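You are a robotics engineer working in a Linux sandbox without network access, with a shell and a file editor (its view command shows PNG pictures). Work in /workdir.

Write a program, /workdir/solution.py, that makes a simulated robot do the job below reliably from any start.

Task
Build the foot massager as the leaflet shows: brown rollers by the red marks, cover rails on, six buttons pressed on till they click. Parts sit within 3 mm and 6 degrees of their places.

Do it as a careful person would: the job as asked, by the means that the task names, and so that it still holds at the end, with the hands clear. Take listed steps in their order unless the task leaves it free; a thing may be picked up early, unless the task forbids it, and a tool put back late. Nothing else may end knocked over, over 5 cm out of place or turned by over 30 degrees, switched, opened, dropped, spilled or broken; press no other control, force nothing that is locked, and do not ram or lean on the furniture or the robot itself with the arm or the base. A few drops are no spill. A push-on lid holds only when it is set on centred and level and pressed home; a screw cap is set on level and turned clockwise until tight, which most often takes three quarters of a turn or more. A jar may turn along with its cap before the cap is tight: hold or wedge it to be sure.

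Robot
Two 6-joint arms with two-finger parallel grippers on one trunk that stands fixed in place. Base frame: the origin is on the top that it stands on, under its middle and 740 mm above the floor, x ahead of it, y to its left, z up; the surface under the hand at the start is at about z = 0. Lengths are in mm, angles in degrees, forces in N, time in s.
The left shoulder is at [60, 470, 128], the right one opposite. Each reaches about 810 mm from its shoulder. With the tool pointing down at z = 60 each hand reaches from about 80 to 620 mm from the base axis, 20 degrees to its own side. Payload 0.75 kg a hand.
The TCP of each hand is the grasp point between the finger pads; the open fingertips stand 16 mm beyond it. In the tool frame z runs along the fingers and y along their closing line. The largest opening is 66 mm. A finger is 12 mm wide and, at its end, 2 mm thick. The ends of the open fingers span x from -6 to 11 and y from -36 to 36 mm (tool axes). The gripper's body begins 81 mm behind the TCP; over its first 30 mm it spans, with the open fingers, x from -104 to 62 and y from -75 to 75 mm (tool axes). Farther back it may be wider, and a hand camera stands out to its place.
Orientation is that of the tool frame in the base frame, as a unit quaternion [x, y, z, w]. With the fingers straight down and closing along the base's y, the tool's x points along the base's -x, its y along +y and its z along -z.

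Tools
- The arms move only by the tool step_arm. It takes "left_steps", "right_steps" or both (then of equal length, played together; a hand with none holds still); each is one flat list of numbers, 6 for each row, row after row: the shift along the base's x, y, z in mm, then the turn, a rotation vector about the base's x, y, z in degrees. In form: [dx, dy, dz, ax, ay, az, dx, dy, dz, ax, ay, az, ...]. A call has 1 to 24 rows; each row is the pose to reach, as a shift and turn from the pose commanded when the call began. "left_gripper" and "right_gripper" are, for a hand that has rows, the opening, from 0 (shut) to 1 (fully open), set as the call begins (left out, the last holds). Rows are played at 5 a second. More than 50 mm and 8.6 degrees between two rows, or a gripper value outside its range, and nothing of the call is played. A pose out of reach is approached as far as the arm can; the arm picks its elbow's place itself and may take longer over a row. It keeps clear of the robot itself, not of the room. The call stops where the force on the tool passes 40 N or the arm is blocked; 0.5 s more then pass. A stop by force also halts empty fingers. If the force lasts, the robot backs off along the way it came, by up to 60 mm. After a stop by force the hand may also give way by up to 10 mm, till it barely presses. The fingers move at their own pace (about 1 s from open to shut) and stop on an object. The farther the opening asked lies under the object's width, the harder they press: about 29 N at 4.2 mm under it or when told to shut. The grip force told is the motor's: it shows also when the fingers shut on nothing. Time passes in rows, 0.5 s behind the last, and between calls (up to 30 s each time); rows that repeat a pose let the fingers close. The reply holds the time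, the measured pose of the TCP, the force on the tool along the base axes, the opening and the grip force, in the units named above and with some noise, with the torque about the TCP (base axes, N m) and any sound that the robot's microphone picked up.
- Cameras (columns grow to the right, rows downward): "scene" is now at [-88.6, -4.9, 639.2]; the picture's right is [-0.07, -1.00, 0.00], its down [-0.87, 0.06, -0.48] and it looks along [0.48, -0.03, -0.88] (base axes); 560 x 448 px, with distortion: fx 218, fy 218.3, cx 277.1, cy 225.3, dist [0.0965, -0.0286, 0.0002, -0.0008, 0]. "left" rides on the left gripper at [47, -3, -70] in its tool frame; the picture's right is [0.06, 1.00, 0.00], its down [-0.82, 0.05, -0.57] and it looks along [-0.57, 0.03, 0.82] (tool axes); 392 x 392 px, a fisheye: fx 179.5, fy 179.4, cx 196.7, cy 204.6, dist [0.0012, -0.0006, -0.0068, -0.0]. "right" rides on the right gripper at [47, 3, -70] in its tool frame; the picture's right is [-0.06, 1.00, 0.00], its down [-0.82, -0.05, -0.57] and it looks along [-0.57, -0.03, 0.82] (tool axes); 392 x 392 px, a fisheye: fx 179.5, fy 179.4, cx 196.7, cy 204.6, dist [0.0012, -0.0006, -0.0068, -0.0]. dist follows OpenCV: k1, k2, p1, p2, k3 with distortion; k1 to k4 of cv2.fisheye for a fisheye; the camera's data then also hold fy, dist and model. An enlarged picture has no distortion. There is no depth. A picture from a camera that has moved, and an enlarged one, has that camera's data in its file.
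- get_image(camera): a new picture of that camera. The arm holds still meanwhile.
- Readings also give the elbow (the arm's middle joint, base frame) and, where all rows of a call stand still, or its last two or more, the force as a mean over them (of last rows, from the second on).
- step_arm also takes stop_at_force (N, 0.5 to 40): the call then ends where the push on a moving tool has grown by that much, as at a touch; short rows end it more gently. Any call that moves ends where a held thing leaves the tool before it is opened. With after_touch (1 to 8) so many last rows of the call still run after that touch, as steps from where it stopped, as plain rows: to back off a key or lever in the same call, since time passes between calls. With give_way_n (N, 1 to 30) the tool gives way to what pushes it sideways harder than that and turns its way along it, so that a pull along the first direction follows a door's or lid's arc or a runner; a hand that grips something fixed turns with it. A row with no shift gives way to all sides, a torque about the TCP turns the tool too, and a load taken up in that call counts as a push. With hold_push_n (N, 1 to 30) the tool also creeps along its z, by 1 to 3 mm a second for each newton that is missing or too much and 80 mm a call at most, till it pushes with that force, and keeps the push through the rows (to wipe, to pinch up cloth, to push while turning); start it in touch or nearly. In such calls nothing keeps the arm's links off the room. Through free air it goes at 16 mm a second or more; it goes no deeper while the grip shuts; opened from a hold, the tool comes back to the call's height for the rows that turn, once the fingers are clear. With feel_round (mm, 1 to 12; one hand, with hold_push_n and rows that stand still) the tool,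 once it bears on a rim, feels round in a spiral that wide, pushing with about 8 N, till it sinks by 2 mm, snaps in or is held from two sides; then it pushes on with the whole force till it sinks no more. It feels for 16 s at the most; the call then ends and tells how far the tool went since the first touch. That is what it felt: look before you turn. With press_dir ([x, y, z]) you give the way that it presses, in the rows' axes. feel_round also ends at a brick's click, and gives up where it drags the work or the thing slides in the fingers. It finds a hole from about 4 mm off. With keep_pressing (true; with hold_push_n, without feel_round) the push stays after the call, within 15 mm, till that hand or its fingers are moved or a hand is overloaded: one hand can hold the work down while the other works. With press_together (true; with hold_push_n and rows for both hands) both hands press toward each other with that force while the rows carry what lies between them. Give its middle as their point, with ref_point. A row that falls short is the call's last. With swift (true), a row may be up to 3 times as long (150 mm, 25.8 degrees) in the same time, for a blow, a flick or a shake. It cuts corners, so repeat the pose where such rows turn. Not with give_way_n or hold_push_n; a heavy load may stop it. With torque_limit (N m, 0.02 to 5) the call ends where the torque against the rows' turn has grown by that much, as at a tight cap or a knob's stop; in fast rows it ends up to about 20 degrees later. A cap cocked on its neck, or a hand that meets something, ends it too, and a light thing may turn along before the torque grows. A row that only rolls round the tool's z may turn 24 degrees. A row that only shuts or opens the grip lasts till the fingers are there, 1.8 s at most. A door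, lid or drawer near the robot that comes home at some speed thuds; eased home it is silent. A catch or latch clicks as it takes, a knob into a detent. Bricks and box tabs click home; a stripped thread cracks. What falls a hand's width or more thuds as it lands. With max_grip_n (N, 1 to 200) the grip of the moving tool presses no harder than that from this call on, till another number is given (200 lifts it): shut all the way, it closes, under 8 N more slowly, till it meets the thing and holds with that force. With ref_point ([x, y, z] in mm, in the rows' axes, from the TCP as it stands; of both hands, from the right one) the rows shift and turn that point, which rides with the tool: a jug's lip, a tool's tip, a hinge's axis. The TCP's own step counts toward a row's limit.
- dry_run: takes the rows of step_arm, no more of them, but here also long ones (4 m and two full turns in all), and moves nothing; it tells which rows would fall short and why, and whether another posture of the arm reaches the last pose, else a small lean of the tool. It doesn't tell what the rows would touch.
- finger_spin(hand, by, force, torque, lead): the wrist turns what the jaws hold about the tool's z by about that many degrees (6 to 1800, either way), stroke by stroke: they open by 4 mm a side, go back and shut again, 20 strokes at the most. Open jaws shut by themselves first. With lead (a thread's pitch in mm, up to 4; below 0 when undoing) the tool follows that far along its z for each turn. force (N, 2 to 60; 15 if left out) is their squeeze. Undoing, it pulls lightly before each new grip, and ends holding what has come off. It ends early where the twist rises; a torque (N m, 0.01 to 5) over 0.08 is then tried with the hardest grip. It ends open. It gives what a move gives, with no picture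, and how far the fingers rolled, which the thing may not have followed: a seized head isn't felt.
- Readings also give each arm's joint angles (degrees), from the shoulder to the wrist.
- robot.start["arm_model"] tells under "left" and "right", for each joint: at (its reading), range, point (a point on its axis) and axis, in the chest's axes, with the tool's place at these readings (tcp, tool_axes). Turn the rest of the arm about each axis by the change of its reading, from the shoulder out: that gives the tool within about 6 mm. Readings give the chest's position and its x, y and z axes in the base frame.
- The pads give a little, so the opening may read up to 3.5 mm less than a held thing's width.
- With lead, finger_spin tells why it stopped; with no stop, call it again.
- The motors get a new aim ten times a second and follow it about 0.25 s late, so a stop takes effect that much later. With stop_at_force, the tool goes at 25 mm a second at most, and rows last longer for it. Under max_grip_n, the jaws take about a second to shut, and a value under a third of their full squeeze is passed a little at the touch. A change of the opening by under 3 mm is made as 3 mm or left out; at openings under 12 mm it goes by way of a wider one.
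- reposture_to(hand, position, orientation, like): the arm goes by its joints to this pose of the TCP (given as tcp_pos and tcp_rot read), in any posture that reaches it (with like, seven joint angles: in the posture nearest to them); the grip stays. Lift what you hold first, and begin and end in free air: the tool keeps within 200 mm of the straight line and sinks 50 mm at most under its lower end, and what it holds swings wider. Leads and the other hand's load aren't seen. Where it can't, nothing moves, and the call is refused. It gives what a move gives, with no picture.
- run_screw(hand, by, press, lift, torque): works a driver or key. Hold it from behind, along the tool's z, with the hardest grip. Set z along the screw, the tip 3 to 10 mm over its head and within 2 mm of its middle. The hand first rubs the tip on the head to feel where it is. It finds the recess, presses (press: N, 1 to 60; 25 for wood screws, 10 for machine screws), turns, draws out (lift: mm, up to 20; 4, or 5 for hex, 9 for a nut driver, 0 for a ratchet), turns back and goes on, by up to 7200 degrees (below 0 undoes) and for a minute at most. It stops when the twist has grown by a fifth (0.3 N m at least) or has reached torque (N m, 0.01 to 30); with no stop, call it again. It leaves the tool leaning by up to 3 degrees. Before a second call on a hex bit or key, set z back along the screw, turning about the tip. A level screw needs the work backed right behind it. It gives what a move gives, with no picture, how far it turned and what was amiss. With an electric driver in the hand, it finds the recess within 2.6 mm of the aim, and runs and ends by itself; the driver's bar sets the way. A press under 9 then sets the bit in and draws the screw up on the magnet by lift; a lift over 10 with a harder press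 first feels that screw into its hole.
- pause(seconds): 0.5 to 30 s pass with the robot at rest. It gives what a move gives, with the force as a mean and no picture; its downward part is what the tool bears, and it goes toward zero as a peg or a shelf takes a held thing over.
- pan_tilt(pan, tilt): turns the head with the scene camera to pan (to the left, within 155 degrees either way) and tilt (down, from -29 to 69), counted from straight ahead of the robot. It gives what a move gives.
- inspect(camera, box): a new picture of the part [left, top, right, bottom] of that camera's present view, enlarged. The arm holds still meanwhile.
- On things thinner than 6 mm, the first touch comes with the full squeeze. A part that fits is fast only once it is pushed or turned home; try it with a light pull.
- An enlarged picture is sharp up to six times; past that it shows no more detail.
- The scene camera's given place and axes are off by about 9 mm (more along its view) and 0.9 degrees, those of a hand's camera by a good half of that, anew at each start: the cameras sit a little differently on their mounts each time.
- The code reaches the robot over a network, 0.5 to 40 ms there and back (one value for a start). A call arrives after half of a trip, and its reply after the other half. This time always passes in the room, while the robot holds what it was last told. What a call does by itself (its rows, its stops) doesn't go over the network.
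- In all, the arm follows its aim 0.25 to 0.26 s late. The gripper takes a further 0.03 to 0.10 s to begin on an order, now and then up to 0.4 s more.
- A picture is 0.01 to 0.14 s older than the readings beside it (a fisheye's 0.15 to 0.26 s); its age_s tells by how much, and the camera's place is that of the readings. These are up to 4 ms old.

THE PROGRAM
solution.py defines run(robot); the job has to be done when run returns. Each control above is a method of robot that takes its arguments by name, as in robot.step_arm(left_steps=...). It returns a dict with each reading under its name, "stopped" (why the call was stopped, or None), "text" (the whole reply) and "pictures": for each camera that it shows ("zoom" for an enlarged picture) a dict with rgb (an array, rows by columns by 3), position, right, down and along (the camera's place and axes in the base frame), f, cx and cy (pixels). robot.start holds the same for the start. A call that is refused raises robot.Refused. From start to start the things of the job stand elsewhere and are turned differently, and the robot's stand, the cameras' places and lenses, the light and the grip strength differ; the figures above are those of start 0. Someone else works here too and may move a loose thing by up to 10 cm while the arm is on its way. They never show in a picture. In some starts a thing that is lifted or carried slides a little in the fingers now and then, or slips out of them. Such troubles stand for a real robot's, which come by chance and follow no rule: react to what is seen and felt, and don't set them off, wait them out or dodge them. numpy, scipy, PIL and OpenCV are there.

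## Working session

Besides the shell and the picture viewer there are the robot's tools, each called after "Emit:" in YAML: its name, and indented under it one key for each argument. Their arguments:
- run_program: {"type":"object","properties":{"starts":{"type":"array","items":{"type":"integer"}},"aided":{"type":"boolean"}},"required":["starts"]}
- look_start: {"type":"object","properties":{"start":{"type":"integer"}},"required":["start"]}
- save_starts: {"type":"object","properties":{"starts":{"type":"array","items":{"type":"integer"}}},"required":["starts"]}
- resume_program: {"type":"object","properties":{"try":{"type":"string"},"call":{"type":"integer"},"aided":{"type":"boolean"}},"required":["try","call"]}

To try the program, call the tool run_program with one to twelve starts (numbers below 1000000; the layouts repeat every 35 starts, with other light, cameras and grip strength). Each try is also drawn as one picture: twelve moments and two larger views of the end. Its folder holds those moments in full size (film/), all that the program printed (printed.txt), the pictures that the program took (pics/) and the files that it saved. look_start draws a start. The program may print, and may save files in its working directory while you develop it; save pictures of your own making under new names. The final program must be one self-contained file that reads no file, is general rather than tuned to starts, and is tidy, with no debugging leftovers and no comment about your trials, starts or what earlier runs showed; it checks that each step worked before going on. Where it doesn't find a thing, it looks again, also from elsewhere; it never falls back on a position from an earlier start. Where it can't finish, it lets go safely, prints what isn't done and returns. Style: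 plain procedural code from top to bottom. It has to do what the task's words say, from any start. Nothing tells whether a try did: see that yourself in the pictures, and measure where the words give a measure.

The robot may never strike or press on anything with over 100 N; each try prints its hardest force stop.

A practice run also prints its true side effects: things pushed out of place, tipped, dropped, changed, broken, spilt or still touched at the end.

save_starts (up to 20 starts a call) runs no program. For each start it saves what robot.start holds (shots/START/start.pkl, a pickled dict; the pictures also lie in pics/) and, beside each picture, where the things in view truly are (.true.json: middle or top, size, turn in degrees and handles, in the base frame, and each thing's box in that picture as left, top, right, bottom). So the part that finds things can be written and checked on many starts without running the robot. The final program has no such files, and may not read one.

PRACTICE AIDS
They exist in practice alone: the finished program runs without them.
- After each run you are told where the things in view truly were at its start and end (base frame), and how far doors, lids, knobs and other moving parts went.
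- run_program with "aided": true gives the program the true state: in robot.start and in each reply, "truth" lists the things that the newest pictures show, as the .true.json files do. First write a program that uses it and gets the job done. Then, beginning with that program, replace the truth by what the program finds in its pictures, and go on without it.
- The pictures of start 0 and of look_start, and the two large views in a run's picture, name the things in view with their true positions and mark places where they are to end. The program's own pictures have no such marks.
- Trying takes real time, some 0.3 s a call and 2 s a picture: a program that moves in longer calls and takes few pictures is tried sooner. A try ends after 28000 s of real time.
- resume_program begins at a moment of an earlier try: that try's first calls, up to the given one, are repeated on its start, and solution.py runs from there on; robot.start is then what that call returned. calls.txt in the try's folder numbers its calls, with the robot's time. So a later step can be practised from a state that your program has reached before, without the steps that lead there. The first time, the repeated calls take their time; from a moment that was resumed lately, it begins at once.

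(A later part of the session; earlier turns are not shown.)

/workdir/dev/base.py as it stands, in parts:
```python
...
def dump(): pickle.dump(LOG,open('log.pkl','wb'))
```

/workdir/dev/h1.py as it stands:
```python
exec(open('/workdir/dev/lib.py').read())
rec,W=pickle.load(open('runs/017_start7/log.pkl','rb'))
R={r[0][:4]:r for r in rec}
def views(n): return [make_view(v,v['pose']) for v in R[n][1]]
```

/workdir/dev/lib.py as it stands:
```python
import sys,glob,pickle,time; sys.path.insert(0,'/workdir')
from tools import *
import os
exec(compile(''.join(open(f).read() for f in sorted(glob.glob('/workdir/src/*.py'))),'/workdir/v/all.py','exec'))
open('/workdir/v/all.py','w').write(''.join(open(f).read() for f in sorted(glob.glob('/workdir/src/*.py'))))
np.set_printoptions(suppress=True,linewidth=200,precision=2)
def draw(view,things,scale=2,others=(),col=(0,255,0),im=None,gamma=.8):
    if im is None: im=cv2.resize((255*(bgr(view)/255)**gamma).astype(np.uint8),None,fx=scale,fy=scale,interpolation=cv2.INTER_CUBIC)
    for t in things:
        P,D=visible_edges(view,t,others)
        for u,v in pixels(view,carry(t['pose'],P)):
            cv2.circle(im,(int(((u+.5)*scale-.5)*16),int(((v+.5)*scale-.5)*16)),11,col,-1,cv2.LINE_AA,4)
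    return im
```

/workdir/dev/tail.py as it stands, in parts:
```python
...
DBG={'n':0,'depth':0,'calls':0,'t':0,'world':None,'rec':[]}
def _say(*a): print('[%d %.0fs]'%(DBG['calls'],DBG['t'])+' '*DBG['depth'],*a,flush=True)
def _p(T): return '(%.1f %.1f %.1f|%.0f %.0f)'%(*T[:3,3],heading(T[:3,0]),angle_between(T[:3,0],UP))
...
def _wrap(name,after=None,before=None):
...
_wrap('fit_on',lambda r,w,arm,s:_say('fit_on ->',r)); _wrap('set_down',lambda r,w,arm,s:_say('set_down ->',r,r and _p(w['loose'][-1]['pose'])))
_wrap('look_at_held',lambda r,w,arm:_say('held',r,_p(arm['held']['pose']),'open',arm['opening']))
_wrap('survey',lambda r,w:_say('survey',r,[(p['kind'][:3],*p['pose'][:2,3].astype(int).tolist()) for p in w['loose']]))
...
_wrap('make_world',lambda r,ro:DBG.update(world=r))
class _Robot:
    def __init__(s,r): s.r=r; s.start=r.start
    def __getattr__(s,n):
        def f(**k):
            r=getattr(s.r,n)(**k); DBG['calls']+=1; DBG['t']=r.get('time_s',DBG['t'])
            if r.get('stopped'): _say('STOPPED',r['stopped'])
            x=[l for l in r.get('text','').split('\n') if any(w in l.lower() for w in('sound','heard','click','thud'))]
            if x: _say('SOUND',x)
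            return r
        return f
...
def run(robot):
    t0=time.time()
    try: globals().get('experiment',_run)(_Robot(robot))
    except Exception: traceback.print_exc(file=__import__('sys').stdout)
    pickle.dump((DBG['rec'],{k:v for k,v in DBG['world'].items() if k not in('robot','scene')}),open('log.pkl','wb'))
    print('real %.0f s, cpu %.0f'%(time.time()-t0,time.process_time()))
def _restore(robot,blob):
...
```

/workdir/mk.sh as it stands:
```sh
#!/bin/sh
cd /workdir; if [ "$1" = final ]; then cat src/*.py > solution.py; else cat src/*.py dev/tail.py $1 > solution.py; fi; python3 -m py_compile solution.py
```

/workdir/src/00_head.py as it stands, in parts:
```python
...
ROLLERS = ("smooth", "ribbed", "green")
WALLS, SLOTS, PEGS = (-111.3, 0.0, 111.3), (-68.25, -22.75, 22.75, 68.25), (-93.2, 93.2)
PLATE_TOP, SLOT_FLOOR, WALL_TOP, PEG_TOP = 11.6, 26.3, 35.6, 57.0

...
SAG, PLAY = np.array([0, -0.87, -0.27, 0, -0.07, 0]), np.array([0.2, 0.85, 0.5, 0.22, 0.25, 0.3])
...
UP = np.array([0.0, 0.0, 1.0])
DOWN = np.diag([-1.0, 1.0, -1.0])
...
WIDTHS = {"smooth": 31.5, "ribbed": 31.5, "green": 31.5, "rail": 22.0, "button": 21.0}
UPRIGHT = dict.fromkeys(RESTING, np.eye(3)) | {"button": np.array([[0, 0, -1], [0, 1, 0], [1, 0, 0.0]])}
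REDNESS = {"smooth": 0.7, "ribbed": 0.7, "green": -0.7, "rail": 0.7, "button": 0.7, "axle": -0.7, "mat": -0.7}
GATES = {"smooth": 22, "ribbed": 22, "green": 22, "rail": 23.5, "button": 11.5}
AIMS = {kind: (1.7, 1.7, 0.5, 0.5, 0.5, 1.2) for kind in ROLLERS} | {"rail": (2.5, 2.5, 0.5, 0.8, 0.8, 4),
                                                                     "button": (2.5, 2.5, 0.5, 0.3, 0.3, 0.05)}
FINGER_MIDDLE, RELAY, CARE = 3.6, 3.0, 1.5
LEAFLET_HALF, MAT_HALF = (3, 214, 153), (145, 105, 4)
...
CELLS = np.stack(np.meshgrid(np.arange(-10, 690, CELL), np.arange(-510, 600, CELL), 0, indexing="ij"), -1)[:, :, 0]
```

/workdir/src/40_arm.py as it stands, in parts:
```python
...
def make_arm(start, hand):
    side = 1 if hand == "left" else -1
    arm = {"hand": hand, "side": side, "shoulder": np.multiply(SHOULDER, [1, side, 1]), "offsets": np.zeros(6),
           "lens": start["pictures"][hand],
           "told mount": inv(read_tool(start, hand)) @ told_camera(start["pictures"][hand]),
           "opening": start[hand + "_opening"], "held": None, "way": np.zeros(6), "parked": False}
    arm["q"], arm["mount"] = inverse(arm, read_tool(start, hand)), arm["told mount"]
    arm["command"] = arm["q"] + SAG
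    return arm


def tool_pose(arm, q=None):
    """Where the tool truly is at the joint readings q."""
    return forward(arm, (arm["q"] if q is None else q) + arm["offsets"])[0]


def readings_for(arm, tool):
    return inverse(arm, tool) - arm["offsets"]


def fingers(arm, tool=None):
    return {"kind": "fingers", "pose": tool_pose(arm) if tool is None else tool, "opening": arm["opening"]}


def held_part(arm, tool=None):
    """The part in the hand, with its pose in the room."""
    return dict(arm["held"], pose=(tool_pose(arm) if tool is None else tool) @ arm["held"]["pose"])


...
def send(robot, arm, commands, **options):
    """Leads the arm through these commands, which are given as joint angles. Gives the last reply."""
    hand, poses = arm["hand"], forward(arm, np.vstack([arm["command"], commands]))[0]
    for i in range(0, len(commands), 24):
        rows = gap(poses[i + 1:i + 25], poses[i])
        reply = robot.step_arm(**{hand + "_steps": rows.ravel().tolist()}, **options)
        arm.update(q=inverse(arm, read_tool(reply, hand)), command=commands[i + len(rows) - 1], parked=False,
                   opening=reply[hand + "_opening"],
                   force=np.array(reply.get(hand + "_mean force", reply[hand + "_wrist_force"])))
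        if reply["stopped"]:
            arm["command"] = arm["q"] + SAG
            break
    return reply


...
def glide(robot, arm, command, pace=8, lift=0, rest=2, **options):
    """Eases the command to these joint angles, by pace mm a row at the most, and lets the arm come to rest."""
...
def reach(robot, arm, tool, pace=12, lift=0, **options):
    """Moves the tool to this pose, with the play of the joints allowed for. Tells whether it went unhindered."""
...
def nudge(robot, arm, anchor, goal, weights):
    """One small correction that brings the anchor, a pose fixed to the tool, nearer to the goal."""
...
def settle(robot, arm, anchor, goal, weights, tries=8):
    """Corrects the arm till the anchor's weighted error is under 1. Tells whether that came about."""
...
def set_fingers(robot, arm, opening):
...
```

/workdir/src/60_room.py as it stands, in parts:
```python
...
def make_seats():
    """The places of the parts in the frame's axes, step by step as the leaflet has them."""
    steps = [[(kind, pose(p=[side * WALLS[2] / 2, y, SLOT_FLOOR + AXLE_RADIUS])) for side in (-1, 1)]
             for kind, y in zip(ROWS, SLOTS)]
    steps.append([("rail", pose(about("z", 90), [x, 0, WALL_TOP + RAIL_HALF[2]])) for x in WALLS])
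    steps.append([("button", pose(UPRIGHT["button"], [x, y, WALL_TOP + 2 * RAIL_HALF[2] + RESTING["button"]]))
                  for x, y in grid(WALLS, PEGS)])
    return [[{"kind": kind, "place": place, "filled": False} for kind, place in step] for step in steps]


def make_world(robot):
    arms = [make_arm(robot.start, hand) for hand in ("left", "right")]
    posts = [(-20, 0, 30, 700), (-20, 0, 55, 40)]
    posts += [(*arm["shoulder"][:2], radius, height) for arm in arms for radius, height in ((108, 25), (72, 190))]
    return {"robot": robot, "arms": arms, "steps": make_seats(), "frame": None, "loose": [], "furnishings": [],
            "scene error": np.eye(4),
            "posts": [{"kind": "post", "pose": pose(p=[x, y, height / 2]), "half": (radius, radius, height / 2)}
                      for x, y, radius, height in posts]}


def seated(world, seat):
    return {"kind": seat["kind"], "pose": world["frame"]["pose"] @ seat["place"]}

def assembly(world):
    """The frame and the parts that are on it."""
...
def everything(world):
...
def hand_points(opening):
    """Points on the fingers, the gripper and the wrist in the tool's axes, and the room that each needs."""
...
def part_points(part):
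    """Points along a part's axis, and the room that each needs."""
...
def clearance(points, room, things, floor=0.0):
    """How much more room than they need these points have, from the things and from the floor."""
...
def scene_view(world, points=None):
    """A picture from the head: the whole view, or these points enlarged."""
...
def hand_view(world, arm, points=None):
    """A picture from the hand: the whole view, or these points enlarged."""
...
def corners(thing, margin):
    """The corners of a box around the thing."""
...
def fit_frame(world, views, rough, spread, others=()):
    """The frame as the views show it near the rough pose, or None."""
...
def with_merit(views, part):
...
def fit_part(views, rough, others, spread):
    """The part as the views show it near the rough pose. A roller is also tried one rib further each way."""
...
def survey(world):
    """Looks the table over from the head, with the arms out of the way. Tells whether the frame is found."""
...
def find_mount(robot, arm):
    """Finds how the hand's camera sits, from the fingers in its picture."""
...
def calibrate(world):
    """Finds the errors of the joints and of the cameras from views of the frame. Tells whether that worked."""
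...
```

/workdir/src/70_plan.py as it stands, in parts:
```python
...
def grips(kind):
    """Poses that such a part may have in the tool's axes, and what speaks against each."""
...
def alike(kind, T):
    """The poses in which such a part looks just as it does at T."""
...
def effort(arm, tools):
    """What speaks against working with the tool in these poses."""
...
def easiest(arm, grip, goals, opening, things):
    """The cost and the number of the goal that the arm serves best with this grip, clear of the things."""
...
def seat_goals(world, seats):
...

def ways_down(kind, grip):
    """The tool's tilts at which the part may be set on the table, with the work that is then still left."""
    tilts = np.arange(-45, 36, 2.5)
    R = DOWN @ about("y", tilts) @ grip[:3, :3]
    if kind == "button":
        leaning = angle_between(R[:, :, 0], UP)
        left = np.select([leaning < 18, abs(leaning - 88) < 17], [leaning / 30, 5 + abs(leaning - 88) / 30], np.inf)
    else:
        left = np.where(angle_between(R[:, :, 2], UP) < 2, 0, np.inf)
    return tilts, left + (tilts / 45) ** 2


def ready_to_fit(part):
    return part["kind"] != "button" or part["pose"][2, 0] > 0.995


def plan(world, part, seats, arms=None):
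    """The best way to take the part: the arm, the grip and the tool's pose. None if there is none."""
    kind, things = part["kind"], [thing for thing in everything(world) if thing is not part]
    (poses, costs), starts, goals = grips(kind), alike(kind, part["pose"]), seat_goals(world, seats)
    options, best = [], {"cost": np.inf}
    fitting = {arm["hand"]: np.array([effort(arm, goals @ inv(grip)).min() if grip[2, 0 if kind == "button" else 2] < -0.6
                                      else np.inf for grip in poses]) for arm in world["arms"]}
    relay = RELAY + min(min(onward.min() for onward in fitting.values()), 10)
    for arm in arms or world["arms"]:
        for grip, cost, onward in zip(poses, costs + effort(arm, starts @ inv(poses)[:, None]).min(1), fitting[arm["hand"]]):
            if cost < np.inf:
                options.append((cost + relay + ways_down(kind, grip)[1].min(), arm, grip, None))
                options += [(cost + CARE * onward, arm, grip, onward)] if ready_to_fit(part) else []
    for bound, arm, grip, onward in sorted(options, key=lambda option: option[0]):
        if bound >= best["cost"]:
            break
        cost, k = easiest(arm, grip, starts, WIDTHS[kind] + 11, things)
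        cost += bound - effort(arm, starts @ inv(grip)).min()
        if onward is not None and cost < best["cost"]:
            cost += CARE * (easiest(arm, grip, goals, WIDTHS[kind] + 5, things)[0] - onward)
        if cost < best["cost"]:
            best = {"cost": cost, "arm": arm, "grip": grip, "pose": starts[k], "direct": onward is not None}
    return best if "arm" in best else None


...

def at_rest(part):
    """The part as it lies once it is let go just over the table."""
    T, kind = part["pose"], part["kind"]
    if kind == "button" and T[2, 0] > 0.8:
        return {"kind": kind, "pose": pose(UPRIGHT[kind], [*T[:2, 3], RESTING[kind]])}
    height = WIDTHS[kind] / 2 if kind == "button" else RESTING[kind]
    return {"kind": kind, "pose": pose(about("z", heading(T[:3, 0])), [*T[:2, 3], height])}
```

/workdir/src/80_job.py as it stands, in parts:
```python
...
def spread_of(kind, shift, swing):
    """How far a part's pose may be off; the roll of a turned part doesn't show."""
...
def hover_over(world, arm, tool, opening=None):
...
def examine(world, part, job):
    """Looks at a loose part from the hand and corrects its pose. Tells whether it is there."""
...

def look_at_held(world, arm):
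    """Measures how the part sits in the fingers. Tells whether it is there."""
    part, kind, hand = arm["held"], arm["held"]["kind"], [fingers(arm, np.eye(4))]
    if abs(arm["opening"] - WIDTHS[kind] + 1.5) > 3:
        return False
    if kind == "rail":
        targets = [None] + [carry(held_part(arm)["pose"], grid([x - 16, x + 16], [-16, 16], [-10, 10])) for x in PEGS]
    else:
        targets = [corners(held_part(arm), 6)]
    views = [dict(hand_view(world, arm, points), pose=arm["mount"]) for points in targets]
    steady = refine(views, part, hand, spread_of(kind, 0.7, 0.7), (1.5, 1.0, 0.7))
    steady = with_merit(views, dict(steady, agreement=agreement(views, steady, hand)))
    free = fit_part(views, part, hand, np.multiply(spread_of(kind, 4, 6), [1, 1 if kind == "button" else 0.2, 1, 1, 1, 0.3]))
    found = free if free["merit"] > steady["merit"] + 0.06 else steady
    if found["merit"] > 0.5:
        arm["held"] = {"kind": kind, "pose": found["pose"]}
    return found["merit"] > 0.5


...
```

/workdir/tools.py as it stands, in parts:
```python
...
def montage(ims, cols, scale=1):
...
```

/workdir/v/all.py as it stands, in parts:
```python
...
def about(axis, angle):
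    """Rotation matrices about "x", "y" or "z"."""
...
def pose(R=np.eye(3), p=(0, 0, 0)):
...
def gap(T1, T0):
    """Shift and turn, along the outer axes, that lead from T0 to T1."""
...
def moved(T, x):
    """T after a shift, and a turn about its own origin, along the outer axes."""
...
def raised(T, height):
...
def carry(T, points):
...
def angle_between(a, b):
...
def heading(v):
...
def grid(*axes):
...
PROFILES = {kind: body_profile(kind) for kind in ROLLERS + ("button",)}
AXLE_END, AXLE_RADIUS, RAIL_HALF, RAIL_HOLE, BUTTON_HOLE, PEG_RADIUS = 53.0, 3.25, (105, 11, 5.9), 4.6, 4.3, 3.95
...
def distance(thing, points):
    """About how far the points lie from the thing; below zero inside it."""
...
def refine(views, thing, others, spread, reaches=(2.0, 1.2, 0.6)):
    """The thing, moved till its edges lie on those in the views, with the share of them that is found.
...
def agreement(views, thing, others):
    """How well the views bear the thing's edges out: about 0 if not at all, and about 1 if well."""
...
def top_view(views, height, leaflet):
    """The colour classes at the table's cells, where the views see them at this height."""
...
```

```bash
cd /workdir; grep -v "settle\|^left_\|^right_\|^chest\|^head" runs/018_start7/printed.txt | cut -c1-170 | head -70; export OMP_NUM_THREADS=1; python3 -c "
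from tools import *
import glob
fs=sorted(glob.glob('runs/018_start7/f0*.jpg')); print([f[-15:] for f in fs])
ims=[cv2.imread(f) for f in fs if 'peg' in f]+[cv2.imread(f) for f in fs[-3:]]+[cv2.imread(fs[8])]
cv2.imwrite('v/a.png',montage(ims,3,.7))"
```

```text
[9 1365s]  f001_frame (300.9 45.9 2.4|-85 90) moved [ 3.44  0.93  2.41 -0.23  0.47 -0.78] agr 0.80 sh 0.84
[9 1365s] survey True [('rib', 450, -202), ('but', 324, -334), ('but', 274, -334), ('but', 374, -334), ('but', 224, -334), ('but', 418, -353), ('but', 474, -321)]
[[198. 149.]
 [384. 165.]
 [209.  38.]
 [394.  55.]
 [219. -73.]
 [404. -56.]]
[9 1365s] TAKE button (274.4 -334.5 17.0|0 0)
[14 1379s]   f002_button (274.0 -332.6 16.3|-104 0) moved [-0.43  1.89 -0.74  0.   -0.    0.  ] agr 1.25
[14 1379s]  f003_button (274.0 -332.6 16.1|50 0) moved [-0.45  1.88 -0.88 -0.    0.   -0.  ] agr 1.28
[17 1384s]  f004_button (274.2 -332.9 16.6|-59 0) moved [ 0.23 -0.29  0.45  0.    0.   -0.  ] agr 1.39
[22 1391s]   f005_button (3.2 -0.0 7.8|0 158) moved [-0.24 -0.03 -1.02  0.    0.    0.  ] agr 1.17
[22 1391s]  held True (3.0 -0.0 8.4|0 157) open 19.5
[22 1391s] take -> ('right', 'direct', 'cost 1.6', 'tilt 23', 'open', 19.5)
[25 1396s]  f006_button (3.1 -0.1 7.9|-0 158) moved [ 0.19 -0.03 -0.57 -0.    0.    0.  ] agr 1.03
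[25 1396s] held True (3.0 -0.1 8.3|0 157) open 19.5
[26 1396s] f007_frame (303.1 45.6 0.2|-85 90) moved [ 2.15 -0.29 -2.19  0.02  0.29  0.04] agr 0.80 sh 0.96
[28 1399s]  f008_button (3.0 -0.1 8.2|-0 157) moved [ 0.07 -0.   -0.14 -0.   -0.    0.  ] agr 1.04
[28 1399s] held True (3.0 -0.1 8.3|0 157) open 19.5
[29 1399s] f009_frame (303.2 45.6 0.3|-85 90) moved [ 0.15 -0.03  0.08  0.27  0.02  0.03] agr 0.76 sh 0.88
TRIAL 22.5 0 0 (-0.3 -1.2 11.4 F1) (0.9 -0.3 9.3 F1) (-0.5 0.2 7.7 F2) (0.2 -0.8 5.4 F2) (0.2 -0.7 4.7 F2)
TRIAL 22.5 1 0 (0.6 0.5 10.4 F1) (1.5 -0.3 8.8 F1) (1.6 0.1 7.8 F2) (0.5 -0.3 4.6 F2) (0.5 -0.3 4.5 F1)
TRIAL 22.5 2 0 (1.5 -0.0 10.4 F0) (1.8 0.0 9.9 F2) (1.6 -0.6 7.1 F6) (0.9 -0.3 5.1 F2) (0.7 -0.5 4.3 F2)
TRIAL 22.5 3 0 (2.4 -0.6 11.2 F1) (3.5 -0.7 10.1 F1) (3.1 -1.3 7.9 F3) (3.2 -1.8 7.6 F11) (4.1 -1.3 6.7 F11)
TRIAL 22.5 -1 0 (-1.3 -0.5 11.2 F1) (-1.6 -0.3 9.8 F2) (0.6 -0.3 6.3 F8) (0.7 -0.2 3.7 F1) (0.6 -0.3 3.4 F1)
TRIAL 22.5 -2 0 (-2.5 0.1 9.5 F1) (-1.3 0.3 9.1 F0) (-2.4 -0.1 7.8 F4) (-2.2 -0.6 7.6 F11) (-2.0 -1.0 7.5 F12)
TRIAL 22.5 -3 0 (-3.8 -1.2 10.6 F2) (-3.3 -0.3 8.3 F2) (-3.0 -0.3 7.6 F8) (-2.7 -0.5 7.5 F12) (-3.4 -1.4 6.7 F15)
TRIAL 22.5 0 1 (-0.6 0.9 12.2 F1) (0.7 1.6 8.7 F2) (1.4 1.2 7.4 F3) (1.1 0.4 6.7 F10) (-0.2 -0.4 3.9 F3)
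TRIAL 22.5 0 2 (-0.4 2.5 10.7 F-2) (-0.4 1.5 10.0 F1) (-0.1 0.4 7.9 F2) (-0.4 1.3 7.0 F5) (-0.1 -0.1 5.9 F8)
TRIAL 22.5 0 -1 (0.2 -0.9 10.4 F2) (-0.2 -0.4 8.0 F2) (0.5 -0.7 6.5 F2) (0.0 -1.2 4.4 F2) (0.0 -1.1 3.3 F2)
TRIAL 22.5 0 -2 (-0.5 -1.4 11.4 F1) (0.6 -2.0 10.3 F2) (-0.9 -3.3 7.5 F2) (-1.0 -3.5 6.7 F11) (-0.7 -3.6 6.6 F12)
TRIAL 22.5 0 0 (-0.3 -1.3 10.6 F1) (-0.6 -0.8 10.0 F1) (-0.6 -0.4 7.5 F2) (0.4 -0.7 5.6 F2) (0.1 -0.3 4.7 F2)
[152 1582s]  f011_button (3.1 -0.0 7.7|0 157) moved [ 0.11  0.04 -0.59 -0.   -0.    0.  ] agr 0.99
[152 1582s] held True (2.9 -0.1 8.1|0 157) open 19.4
[159 1599s] STOPPED stopped in row 2 (right hand): it sank and bears again, or is held from two sides; the commanded pose is now the measured one
[159 1599s] SOUND ['heard: snap']
FEEL -0.0713696418833423 -0.9902322979025946 -1.3693925201223678 time_s: 1599.4
right joints allow a turn about the tool's z of: [110.0, -230.0]
the right tool went since the first touch: [-0.1, 0.2, -0.6]
heard: snap
stopped in row 2 (right hand): it sank and bears again, or is held from two sides; the commanded pose is now the measured one
after -0.08687249360509917 -0.8918360381929284 -1.3700771455516403 [-0.64 -1.31 -0.42] [ 0.01  0.01 -0.02  0.    0.01  0.01]
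[161 1601s]  f012_button (3.0 0.0 8.3|0 157) moved [ 0.02  0.09  0.13 -0.   -0.    0.  ] agr 1.00
[161 1601s] held True (3.0 -0.0 8.1|0 157) open 19.4
[164 1605s] f013_button (221.5 -73.1 56.8|-5 1) moved [-0.01  0.78 -0.83  0.    0.   -0.  ] agr 1.29
[[201. 148.]
 [387. 165.]
 [211.  37.]
 [397.  54.]
 [221. -74.]
 [407. -57.]]
[164 1605s] TAKE button (474.1 -322.0 17.0|0 0)
[170 1617s]   f014_button (473.2 -321.2 18.1|64 0) moved [-0.88  0.75  1.09 -0.    0.   -0.  ] agr 1.18
[170 1617s]  f015_button (473.2 -321.2 18.1|32 0) moved [-0.91  0.75  1.06 -0.    0.    0.  ] agr 1.16
[173 1621s]  f016_button (472.9 -322.7 16.8|170 0) moved [-0.31 -1.49 -1.28 -0.   -0.    0.  ] agr 1.24
[178 1630s]   f017_button (4.7 0.0 6.1|9 180) moved [ 1.29  0.02 -2.43  0.   -0.   -0.  ] agr 1.15
[178 1630s]  held True (3.2 -0.1 8.4|141 180) open 19.4
[178 1630s] take -> ('right', 'direct', 'cost 0.5', 'tilt 0', 'open', 19.4)
[183 1644s]  f018_button (2.3 -0.1 9.8|63 180) moved [-0.88  0.01  1.41  0.   -0.   -0.  ] agr 0.78
[183 1644s] held True (3.2 -0.1 8.4|162 180) open 19.2
[184 1644s] f019_frame (301.8 45.9 1.6|-85 90) moved [-1.39  0.28  1.3   0.09 -0.23  0.11] agr 0.70 sh 0.73
[186 1647s]  f020_button (2.3 -0.3 9.8|-177 180) moved [-0.93 -0.24  1.4  -0.    0.01 -0.  ] agr 0.77
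[186 1647s] held True (3.3 -0.2 8.3|-147 180) open 19.2
[187 1647s] f021_frame (302.4 46.0 1.3|-85 90) moved [ 0.57  0.07 -0.29  0.11 -0.32 -0.06] agr 0.77 sh 0.83
TRIAL 0 0 0 (-1.1 -1.2 8.0 F-1) (0.4 0.3 8.0 F2) (0.7 0.6 7.1 F5) (0.7 0.6 7.1 F4) (0.7 0.5 7.1 F4)
TRIAL 0 1 0 (2.1 0.3 10.8 F0) (0.9 -0.7 8.4 F2) (1.6 -0.1 7.5 F2) (1.7 0.1 7.1 F8) (1.9 0.2 7.0 F9)
TRIAL 0 2 0 (2.2 -0.2 10.2 F2) (2.5 0.0 9.8 F2) (1.6 -0.1 7.2 F2) (1.7 0.1 6.9 F5) (2.7 0.6 6.6 F8)
TRIAL 0 3 0 (3.5 0.5 11.1 F1) (3.4 0.4 10.7 F2) (2.6 -0.6 6.5 F3) (3.1 -0.2 6.3 F8) (3.5 0.4 6.3 F8)
TRIAL 0 -1 0 (-0.4 -1.4 9.9 F-1) (-1.6 0.2 9.9 F1) (-0.5 0.4 8.2 F2) (-0.6 0.6 6.6 F2) (-1.6 0.5 3.3 F0)
['/f001_frame.jpg', 'f002_button.jpg', 'f003_button.jpg', 'f004_button.jpg', 'f005_button.jpg', 'f006_button.jpg', '/f007_frame.jpg', 'f008_button.jpg', '/f009_frame.jpg', 't7/f010_peg.jpg', 'f011_button.jpg', 'f012_button.jpg', 'f013_button.jpg', 'f014_button.jpg', 'f015_button.jpg', 'f016_button.jpg', 'f017_button.jpg', 'f018_button.jpg', '/f019_frame.jpg', 'f020_button.jpg', '/f021_frame.jpg', 't7/f022_peg.jpg', 'f023_button.jpg', 'f024_button.jpg', 'f025_button.jpg']
```

View /workdir/v/a.png

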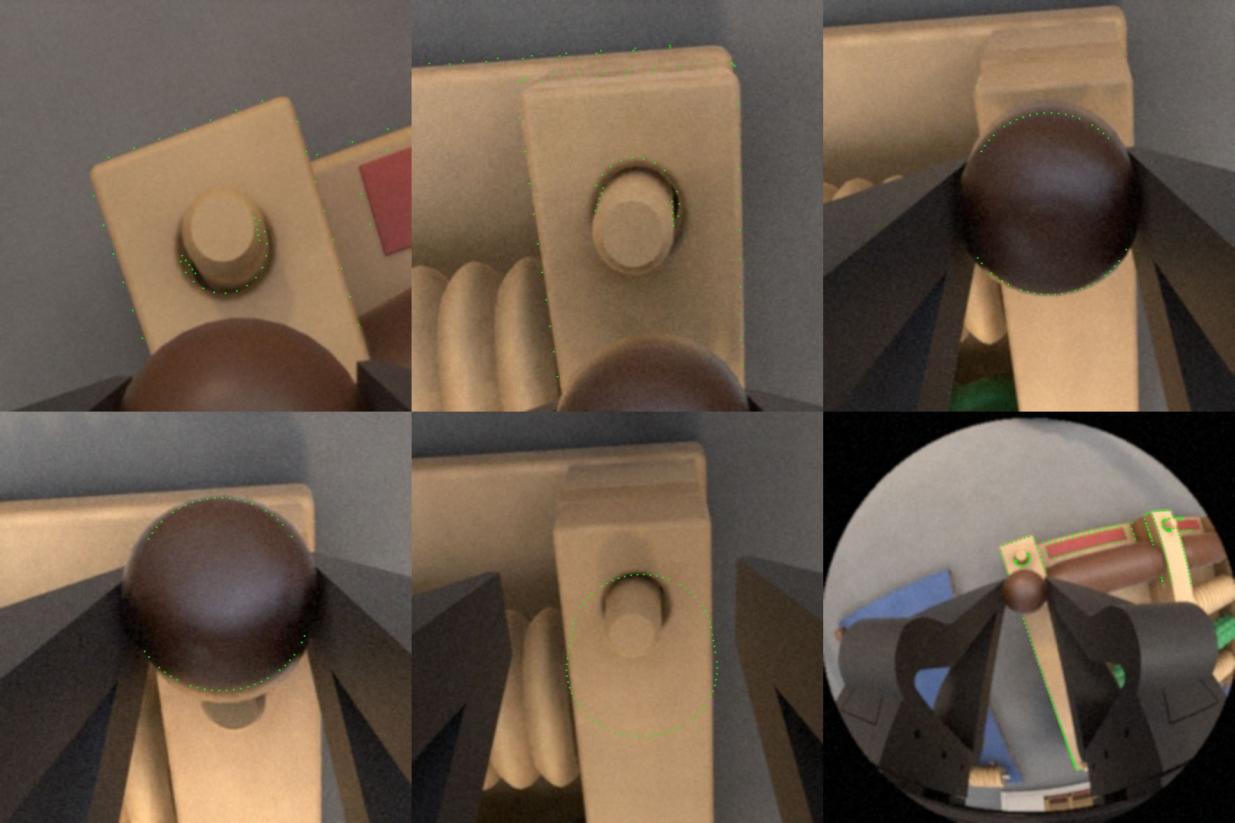

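```bash
cd /workdir; export OMP_NUM_THREADS=1
python3 - <<'E'
exec(open('/workdir/dev/h1.py').read())
for n in ['f051','f052']:
    print(n,[(o['kind'],o['pose'][:3,3].round().tolist()) for o in R[n][3] if norm(o['pose'][:2,3]-[108,-98])<200])
ims=[draw(views(n)[0],[],1) for n in ['f051','f052','f053']]
cv2.imwrite('v/a.png',montage(ims,3))
E
sed -n '212,218p' runs/017_start7/calls.txt; ls runs/017_start7/film | head -20
```

```text
f051 [('fingers', [0.0, 0.0, 0.0])]
f052 [('post', [-20.0, 0.0, 350.0]), ('post', [-20.0, 0.0, 20.0]), ('green', [187.0, -125.0, 16.0]), ('smooth', [239.0, -16.0, 30.0]), ('fingers', [111.0, -96.0, 103.0])]
212 335.2 s step_arm
213 336.6 s step_arm
214 337.9 s step_arm
215 339.2 s step_arm
216 342.4 s step_arm
217 345.9 s step_arm
218 347.6 s step_arm
00_0s.png
01_55s.png
02_104s.png
03_169s.png
04_266s.png
05_416s.png
06_675s.png
07_835s.png
08_1031s.png
09_1270s.png
10_1562s.png
11_1904s.png
```

View /workdir/v/a.png

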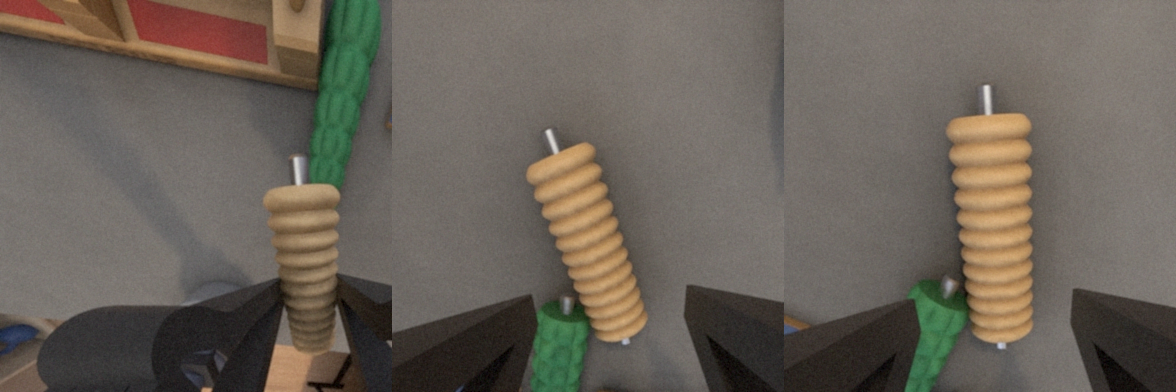

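```bash
cd /workdir; export OMP_NUM_THREADS=1; python3 - <<'E'
p='src/80_job.py'; s=open(p).read()
s=s[:s.index('def look_at_held(')]+'''def look_at_held(world, arm, fresh=False):
    """Measures how the part sits in the fingers. Tells whether it is there."""
    part, kind, hand = arm["held"], arm["held"]["kind"], [fingers(arm, np.eye(4))]
    if abs(arm["opening"] - WIDTHS[kind] + 1.5) > 3:
        return False
    if kind == "rail":
        targets = [None] + [carry(held_part(arm)["pose"], grid([x - 16, x + 16], [-16, 16], [-10, 10])) for x in PEGS]
    else:
        targets = [corners(held_part(arm), 6)]
    views = [dict(hand_view(world, arm, points), pose=arm["mount"]) for points in targets]
    steady = refine(views, part, hand, spread_of(kind, 0.7, 0.7), (1.5, 1.0, 0.7))
    steady = with_merit(views, dict(steady, agreement=agreement(views, steady, hand)))
    spread = [2, 4, 4, 0.01, 0.01, 0.01] if kind == "button" else np.multiply(spread_of(kind, 4, 6), [1, 0.2, 1, 1, 1, 0.3])
    free = fit_part(views, part, hand, spread)
    found = free if fresh or free["merit"] > steady["merit"] + 0.06 else steady
    if found["merit"] < 0.62 and kind != "button":
        views = [dict(hand_view(world, arm), pose=arm["mount"])] + views[kind == "rail":]
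        swung = [pose(about("y", angle), (x, 0, 8)) @ pose(p=-8 * UP) @ part["pose"]
                 for angle in range(-40, 41, 10) for x in (-8, 8)]
        free = max((fit_part(views, dict(part, pose=T), hand, spread) for T in swung), key=lambda fit: fit["merit"])
        found = free if free["merit"] > found["merit"] + 0.1 else found
    if found["merit"] > 0.5:
        arm["held"] = {"kind": kind, "pose": found["pose"]}
    return found["merit"] > 0.5


def let_go(world, arm):
    """Takes the push off the arm, opens the fingers a little and draws them up and away."""
    robot, opening = world["robot"], max(arm["opening"] + 6.5, WIDTHS[arm["held"]["kind"]] + 5)
    glide(robot, arm, arm["q"] + SAG + np.clip(arm["command"] - arm["q"] - SAG, -PLAY, PLAY) / 2, 6, rest=1)
    set_fingers(robot, arm, opening)
    arm["held"] = None
    reach(robot, arm, raised(tool_pose(arm), 30), 6)


def take(world, part, seats):
    """Picks the part up. Gives the job that it was taken for, or None where that failed."""
    robot, kind, job = world["robot"], part["kind"], plan(world, part, seats)
    if job is None or not examine(world, part, job):
        return None
    job = plan(world, part, seats)
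    if job is None:
        return None
    arm, grip, others = job["arm"], job["grip"], [thing for thing in everything(world) if thing is not part]
    target = dict(part, pose=job["pose"])
    hover_over(world, arm, target["pose"] @ inv(grip), WIDTHS[kind] + 12)
    if not reach(robot, arm, raised(target["pose"] @ inv(grip), 24)):
        return None
    view = hand_view(world, arm, corners(target, 8))
    if kind == "button":
        level = dict(target, pose=pose(UPRIGHT[kind], target["pose"][:3, 3]))
        found = fit_part([view], level, others + [fingers(arm)], spread_of(kind, 2, 0))
        target = dict(found, pose=pose(target["pose"][:3, :3], found["pose"][:3, 3]))
    else:
        target = fit_part([view], target, others + [fingers(arm)], spread_of(kind, 2, 1.5))
    if target["agreement"] < 0.55 or not reach(robot, arm, raised(target["pose"] @ inv(grip), 3), 6):
        return None
    settle(robot, arm, grip, target["pose"], [0.8, 0.8, 0.8, 0.5, 0.5, 0.5], 4)
    low = tool_pose(arm)
    set_fingers(robot, arm, 0)
    arm["held"] = {"kind": kind, "pose": pose(grip[:3, :3], (inv(low) @ target["pose"])[:3, 3] * [1, 0, 1])}
    if abs(arm["opening"] - WIDTHS[kind] + 1.5) < 3:
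        reach(robot, arm, raised(low, 30), 8)
        if look_at_held(world, arm, fresh=True):
            world["loose"] = [thing for thing in world["loose"] if thing is not part]
            return job
        if arm["opening"] > 8:
            reach(robot, arm, raised(low, 2), 6)
    let_go(world, arm)
    return None


# ---------------------------------------------------------------- putting a part down

def lower(robot, arm, anchor, goal, step=4):
    """Lowers the anchor to the goal, or till it bears on something. Gives the height that is left."""
    weights, heights, pushes = np.array([1, 1, 1, 0.5, 0.5, 0.7 if arm["held"]["kind"] != "button" else 0.1]), [], []
    for _ in range(30):
        heights.append((tool_pose(arm) @ anchor)[2, 3] - goal[2, 3])
        pushes.append(arm["force"][2])
        stalled = len(heights) > 3 and heights[-4] - heights[-1] < 1.5
        if heights[-1] < 0.7 or stalled or len(heights) > 1 and heights[-2] - heights[-1] < 1 and pushes[-1] > pushes[0] + 7:
            break
        if nudge(robot, arm, anchor, raised(goal, max(heights[-1] - step, -0.4)), weights)["stopped"]:
            break
    return (tool_pose(arm) @ anchor)[2, 3] - goal[2, 3]


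def set_down(world, arm, seats):
    """Sets the held part on the table, for a better grip or for the other hand. Tells whether it lies there."""
    robot = world["robot"]
    tool = place_to_set_down(world, arm, seats) if arm["opening"] > 8 else None
    if tool is not None:
        hover_over(world, arm, tool)
        look_at_held(world, arm)
    if arm["opening"] < 8:
        arm["held"] = None
    if arm["held"] is None or tool is None:
        return False
    goal = tool @ arm["held"]["pose"]
    goal = raised(goal, 0.5 - underside(dict(arm["held"], pose=goal)))
    reach(robot, arm, raised(goal, 8) @ inv(arm["held"]["pose"]))
    left = lower(robot, arm, arm["held"]["pose"], goal, 3)
    world["loose"].append(at_rest(held_part(arm)))
    let_go(world, arm)
    return left < 4


def look_at_frame(world, arm, spread):
    """Measures where the frame stands, from the hand. Tells whether it is about where it was."""
    others = [fingers(arm)] + ([held_part(arm)] if arm["held"] else [])
    frame = fit_frame(world, [hand_view(world, arm)], world["frame"], spread, others)
    if frame is None or frame["agreement"] < 0.45 or norm(gap(frame["pose"], world["frame"]["pose"])) > 9:
        return False
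    world["frame"] = frame
    return True


def press(robot, arm):
    """Presses straight down, harder and harder, till the click. Tells whether it came."""
    start = arm["force"][2]
    for _ in range(8):
        if arm["clicked"] or arm["force"][2] > start + 26:
            break
        if glide(robot, arm, arm["command"] + readings_for(arm, raised(tool_pose(arm), -3)) - arm["q"], 2)["stopped"]:
            break
    return arm["clicked"]


def sits(world, arm, seat):
    """Looks at the part that was just let go. Tells whether it sits in its place."""
    part, kind = seated(world, seat), seat["kind"]
    if kind == "rail":
        views = [hand_view(world, arm)]
    else:
        views = [hand_view(world, arm, corners(part, 12))]
    found = fit_part(views, part, assembly(world) + [fingers(arm)], spread_of(kind, 2, 2))
    off = gap(found["pose"], part["pose"])
    return found["merit"] > (0.7 if kind == "button" else 0.4) and norm(off[:3]) < 4 and norm(off[3:]) < 5


def fit_on(world, arm, seats):
    """Puts the held part in one of the seats. Tells whether it sits there; if not, the hand may still hold it."""
    robot, kind = world["robot"], arm["held"]["kind"]
    for attempt, miss in enumerate(MISSES):
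        goals = seat_goals(world, seats)
        _, k = easiest(arm, arm["held"]["pose"], goals, WIDTHS[kind] + 5, everything(world))
        if k is None:
            return False
        seat, place = seats[k * len(seats) // len(goals)], inv(world["frame"]["pose"]) @ goals[k]
        above = raised(goals[k], GATES[kind] + 4) @ inv(arm["held"]["pose"])
        if norm(gap(above, tool_pose(arm)) * [1, 1, 0, 1, 1, 1]) > 12:
            hover_over(world, arm, above)
            if not look_at_held(world, arm):
                return False
            if not look_at_frame(world, arm, [4, 4, 2, 0.5, 0.5, 2]):
                survey(world)
                continue
        reach(robot, arm, raised(world["frame"]["pose"] @ place, GATES[kind] + 4) @ inv(arm["held"]["pose"]), 8)
        grip = arm["held"]["pose"]
        if not look_at_held(world, arm):
            return False
        if not look_at_frame(world, arm, [2, 2, 1, 0.4, 0.4, 1]):
            survey(world)
            continue
        if norm(gap(arm["held"]["pose"], grip)) > 8:
            continue
        anchor, arm["clicked"] = arm["held"]["pose"], False
        goal = moved(world["frame"]["pose"] @ place, np.r_[about("z", heading(tool_pose(arm)[:3, 0])) @ miss, 0, 0, 0])
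        settle(robot, arm, anchor, raised(goal, GATES[kind]), AIMS[kind])
        if kind == "button":
            home = lower(robot, arm, anchor, raised(goal, 1), 2.5) < 3.5 and press(robot, arm)
        else:
            home = lower(robot, arm, anchor, goal) < 2.5 and look_at_held(world, arm)
            home = home and norm(gap(held_part(arm)["pose"], goal) * [1, 1, 0.7, 0, 0, 0]) < 3.5
            home = home and abs(held_part(arm)["pose"][2, 0]) < 0.07
        if home or arm["clicked"]:
            let_go(world, arm)
            seat["filled"] = sits(world, arm, seat)
            return seat["filled"]
        reach(robot, arm, raised(tool_pose(arm), goal[2, 3] + GATES[kind] + 6 - held_part(arm)["pose"][2, 3]), 5)
    return False


# ---------------------------------------------------------------- the job

def advance(world, seats):
    """Brings one part into one of the seats, or nearer to that. Tells whether all went as it should."""
    jobs = [(plan(world, part, seats), part) for part in world["loose"] if part["kind"] == seats[0]["kind"]]
    jobs = [(job["cost"] + 4 * troubles(world, part), part) for job, part in jobs if job]
    if not jobs:
        return False
    part = min(jobs, key=lambda pair: pair[0])[1]
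    job = take(world, part, seats)
    if job is None:
        world["troubles"].append(part["pose"][:3, 3])
        return False
    arm = job["arm"]
    if job["direct"] and fit_on(world, arm, seats):
        return True
    return arm["held"] is not None and set_down(world, arm, seats)


def troubles(world, part):
    """How often taking a part has failed at this place."""
    return sum(norm(place - part["pose"][:3, 3]) < 15 for place in world["troubles"])


def build(world):
    """Works through the leaflet's steps. Stops at one that can't be done."""
    for step in world["steps"]:
        failures = 0
        for _ in range(8 * len(step)):
            seats = [seat for seat in step if not seat["filled"]]
            if not seats or failures > 4 + len(step):
                break
            if not advance(world, seats):
                failures += 1
                if any(arm["held"] for arm in world["arms"]):
                    return
                survey(world)
        if not all(seat["filled"] for seat in step):
            return


def run(robot):
    world = make_world(robot)
    for arm in world["arms"]:
        find_mount(robot, arm)
    robot.pan_tilt(pan=0, tilt=60)
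    if any(survey(world) and calibrate(world) for _ in range(3)):
        build(world)
    survey(world)
    print("Not done:", [seat["kind"] for step in world["steps"] for seat in step if not seat["filled"]])


'''
open(p,'w').write(s)

p='src/00_head.py'; s=open(p).read()
s=s.replace('''GATES = {"smooth": 22, "ribbed": 22, "green": 22, "rail": 23.5, "button": 11.5}
AIMS = {kind: (1.7, 1.7, 0.5, 0.5, 0.5, 1.2) for kind in ROLLERS} | {"rail": (2.5, 2.5, 0.5, 0.8, 0.8, 4),
                                                                     "button": (2.5, 2.5, 0.5, 0.3, 0.3, 0.05)}
''','''GATES = {"smooth": 21.5, "ribbed": 21.5, "green": 21.5, "rail": 23.5, "button": 11.5}
AIMS = dict.fromkeys(ROLLERS, (1.3, 1.3, 0.4, 0.4, 0.4, 1)) | {"rail": (1.6, 1.6, 0.4, 0.6, 0.6, 3),
                                                               "button": (1.5, 1.5, 0.4, 0.3, 0.3, 0.05)}
MISSES = ((0, 0, 0), (0, 0, 0), (1.3, 0, 0), (-1.3, 0, 0), (0, 1.2, 0), (0, -1.2, 0), (0, 0, 0))
''')
s=s.replace("PLATE_TOP, SLOT_FLOOR, WALL_TOP, PEG_TOP = 11.6, 26.3, 35.6, 57.0","PLATE_TOP, SLOT_FLOOR, AXLE_HEIGHT, WALL_TOP, PEG_TOP = 11.6, 26.3, 30.4, 35.6, 57.0")
open(p,'w').write(s)

p='src/60_room.py'; s=open(p).read()
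s=s.replace("y, SLOT_FLOOR + AXLE_RADIUS]","y, AXLE_HEIGHT]").replace('''            "scene error": np.eye(4),''','''            "scene error": np.eye(4), "troubles": [],''')
open(p,'w').write(s)

p='src/40_arm.py'; s=open(p).read()
s=s.replace('''"way": np.zeros(6), "parked": False}''','''"way": np.zeros(6), "parked": False,
           "clicked": False}''')
s=s.replace('''                   opening=reply[hand + "_opening"],
''','''                   opening=reply[hand + "_opening"], clicked=arm["clicked"] or "snap" in str(reply.get("heard")),
''')
open(p,'w').write(s)

p='src/70_plan.py'; s=open(p).read()
old=s[s.index('def ways_down('):]
new='''def ways_down(kind, grip):
    """The tool's tilts at which the part may be set on the table, with the work that is then still left."""
    tilts = np.arange(-45, 36, 2.5)
    leaning = angle_between(DOWN @ about("y", tilts) @ grip[:3, 0], UP)
    if kind == "button":
        left = np.select([leaning < 18, abs(leaning - 88) < 17], [leaning / 30, 5 + abs(leaning - 88) / 30], 20)
    else:
        left = abs(leaning - 90) / 3
    return tilts, left + (tilts / 45) ** 2


def ready_to_fit(part):
    return part["kind"] != "button" or part["pose"][2, 0] > 0.995


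def fitting_effort(arm, kind, grip, goals):
    """What speaks against fitting a part with this grip. A button is aimed best when seen along its axis."""
    if grip[2, 0 if kind == "button" else 2] > -0.6:
        return np.inf
    slant = angle_between(arm["mount"][:3, 3] - grip[:3, 3], grip[:3, 0]) if kind == "button" else 0
    return effort(arm, goals @ inv(grip)).min() + (slant / 18) ** 2


def plan(world, part, seats):
    """The best way to take the part: the arm, the grip and the part's pose that goes with it. Or None."""
    kind, things = part["kind"], [thing for thing in everything(world) if thing is not part]
    (poses, costs), starts, goals = grips(kind), alike(kind, part["pose"]), seat_goals(world, seats)
    options, best = [], {"cost": np.inf}
    fitting = [[CARE * fitting_effort(arm, kind, grip, goals) for grip in poses] for arm in world["arms"]]
    relay = RELAY + min(np.min(fitting), 15)
    for arm, onwards in zip(world["arms"], fitting):
        for grip, cost, onward in zip(poses, costs + effort(arm, starts @ inv(poses)[:, None]).min(1), onwards):
            if cost < np.inf:
                options.append((cost + relay + ways_down(kind, grip)[1].min(), arm, grip, False))
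                options += [(cost + onward, arm, grip, True)] if ready_to_fit(part) else []
    for bound, arm, grip, direct in sorted(options, key=lambda option: option[0]):
        if bound >= best["cost"]:
            break
        cost, k = easiest(arm, grip, starts, WIDTHS[kind] + 11, things)
        cost += bound - effort(arm, starts @ inv(grip)).min()
        if direct and cost < best["cost"]:
            cost += CARE * (easiest(arm, grip, goals, WIDTHS[kind] + 5, things)[0] - effort(arm, goals @ inv(grip)).min())
        if cost < best["cost"]:
            best = {"cost": cost, "arm": arm, "grip": grip, "pose": starts[k], "direct": direct}
    return best if "arm" in best else None


def underside(part):
    """The height of the part's lowest point."""
    T = part["pose"]
    if part["kind"] == "rail":
        return carry(T, grid(*[(-1, 1)] * 3) * RAIL_HALF)[:, 2].min()
    s, r = PROFILES[part["kind"]]
    if part["kind"] in ROLLERS:
        s, r = np.r_[s, -AXLE_END, AXLE_END], np.r_[r, AXLE_RADIUS, AXLE_RADIUS]
    return T[2, 3] + (s * T[2, 0] - r * norm(T[:2, 0])).min()


def place_to_set_down(world, arm, seats):
    """A pose of the tool that sets its part on the bare table, where the work can best go on. Or None."""
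    part, things, top = arm["held"], everything(world), top_view([scene_view(world)], 12, world["leaflet"])
    kind, (tilts, left) = part["kind"], ways_down(part["kind"], part["pose"])
    taken = cv2.morphologyEx(top["wood"] + top["brown"] + top["green"], cv2.MORPH_OPEN, np.ones((3, 3)))
    taken = np.r_[CELLS[taken > 0, :2][::3], [[0, 0]]]
    spots = grid(np.arange(50, 500, 20), np.arange(-420, 421, 20), [5])
    spots = spots[np.min([distance(thing, spots) for thing in things], 0) > 32] * [1, 1, 0]
    goals = seat_goals(world, seats)
    taker = min(world["arms"], key=lambda other: norm(goals[:, :3, 3] - other["shoulder"], axis=1).min())
    (points, room), found = hand_points(WIDTHS[kind] + 8), []
    for tilt, work in sorted(zip(tilts, left), key=lambda pair: pair[1])[:6]:
        tools = pose(about("z", np.arange(0, 360, 15)) @ DOWN @ about("y", tilt))
        height = 0.7 - underside(dict(part, pose=tools[0] @ part["pose"]))
        places = spots[:, None] + height * UP - (tools @ part["pose"])[:, :3, 3] * [1, 1, 0]
        tools = pose(tools[:, :3, :3], places).reshape(-1, 4, 4)
        far = norm(tools[:, :3, 3] - (taker if work < 5 else arm)["shoulder"], axis=1)
        costs = work + effort(arm, tools) + ((far - 380) / 160) ** 2
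        for k in np.argsort(costs)[:600]:
            laid = dict(part, pose=tools[k] @ part["pose"])
            if costs[k] == np.inf or len(found) >= 6:
                break
            body, girth = part_points(laid)
            if (all(norm(gap(tools[k], other)) > 70 for _, other in found)
                    and norm(body[:, None, :2] - taken, axis=2).min() > girth[0] + 12
                    and clearance(body, girth + 12, things, -50) > 0
                    and clearance(carry(tools[k], points), room, things, -2) > 0):
                onward = plan(world, at_rest(laid), seats) or {"cost": 100}
                found.append((work + effort(arm, tools[k]) + onward["cost"], tools[k]))
        if found:
            return min(found, key=lambda pair: pair[0])[1]
    return None


'''+s[s.index('def at_rest('):]
s=s.replace(old,new); open(p,'w').write(s)

p='dev/tail.py'; s=open(p).read()
s=s.replace("_wrap('look_at_held',lambda r,w,arm:","_wrap('sits',lambda r,*a:_say('sits',r)); _wrap('press',lambda r,ro,arm:_say('press',r,arm['force'],_p(held_part(arm)['pose'])))\n_wrap('look_at_held',lambda r,w,arm,**k:")
s=s.replace("class _Robot:",'''def _check(w,*a):
    arms=[dict(x,lens={k:v for k,v in x['lens'].items() if k!='rgb'}) for x in w['arms']]
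    DBG.setdefault('checks',{})[DBG['calls']]=pickle.dumps(dict({k:v for k,v in w.items() if k not in('robot','scene')},arms=arms))
_wrap('advance',None,_check)
class _Robot:''')
s=s.replace("open('log.pkl','wb'))","open('log.pkl','wb')); pickle.dump(DBG.get('checks'),open('checks.pkl','wb'))")
s=s.replace("    print('real %.0f s","    for l in DBG.get('notes',[])[-6:]: print(l)\n    print('.'*1500)\n    print('real %.0f s")
open(p,'w').write(s)
E
sed -i "s/    print('.'\*1500)/    print(' '*1500)/" dev/tail.py; ./mk.sh
```

```text
(no output)
```

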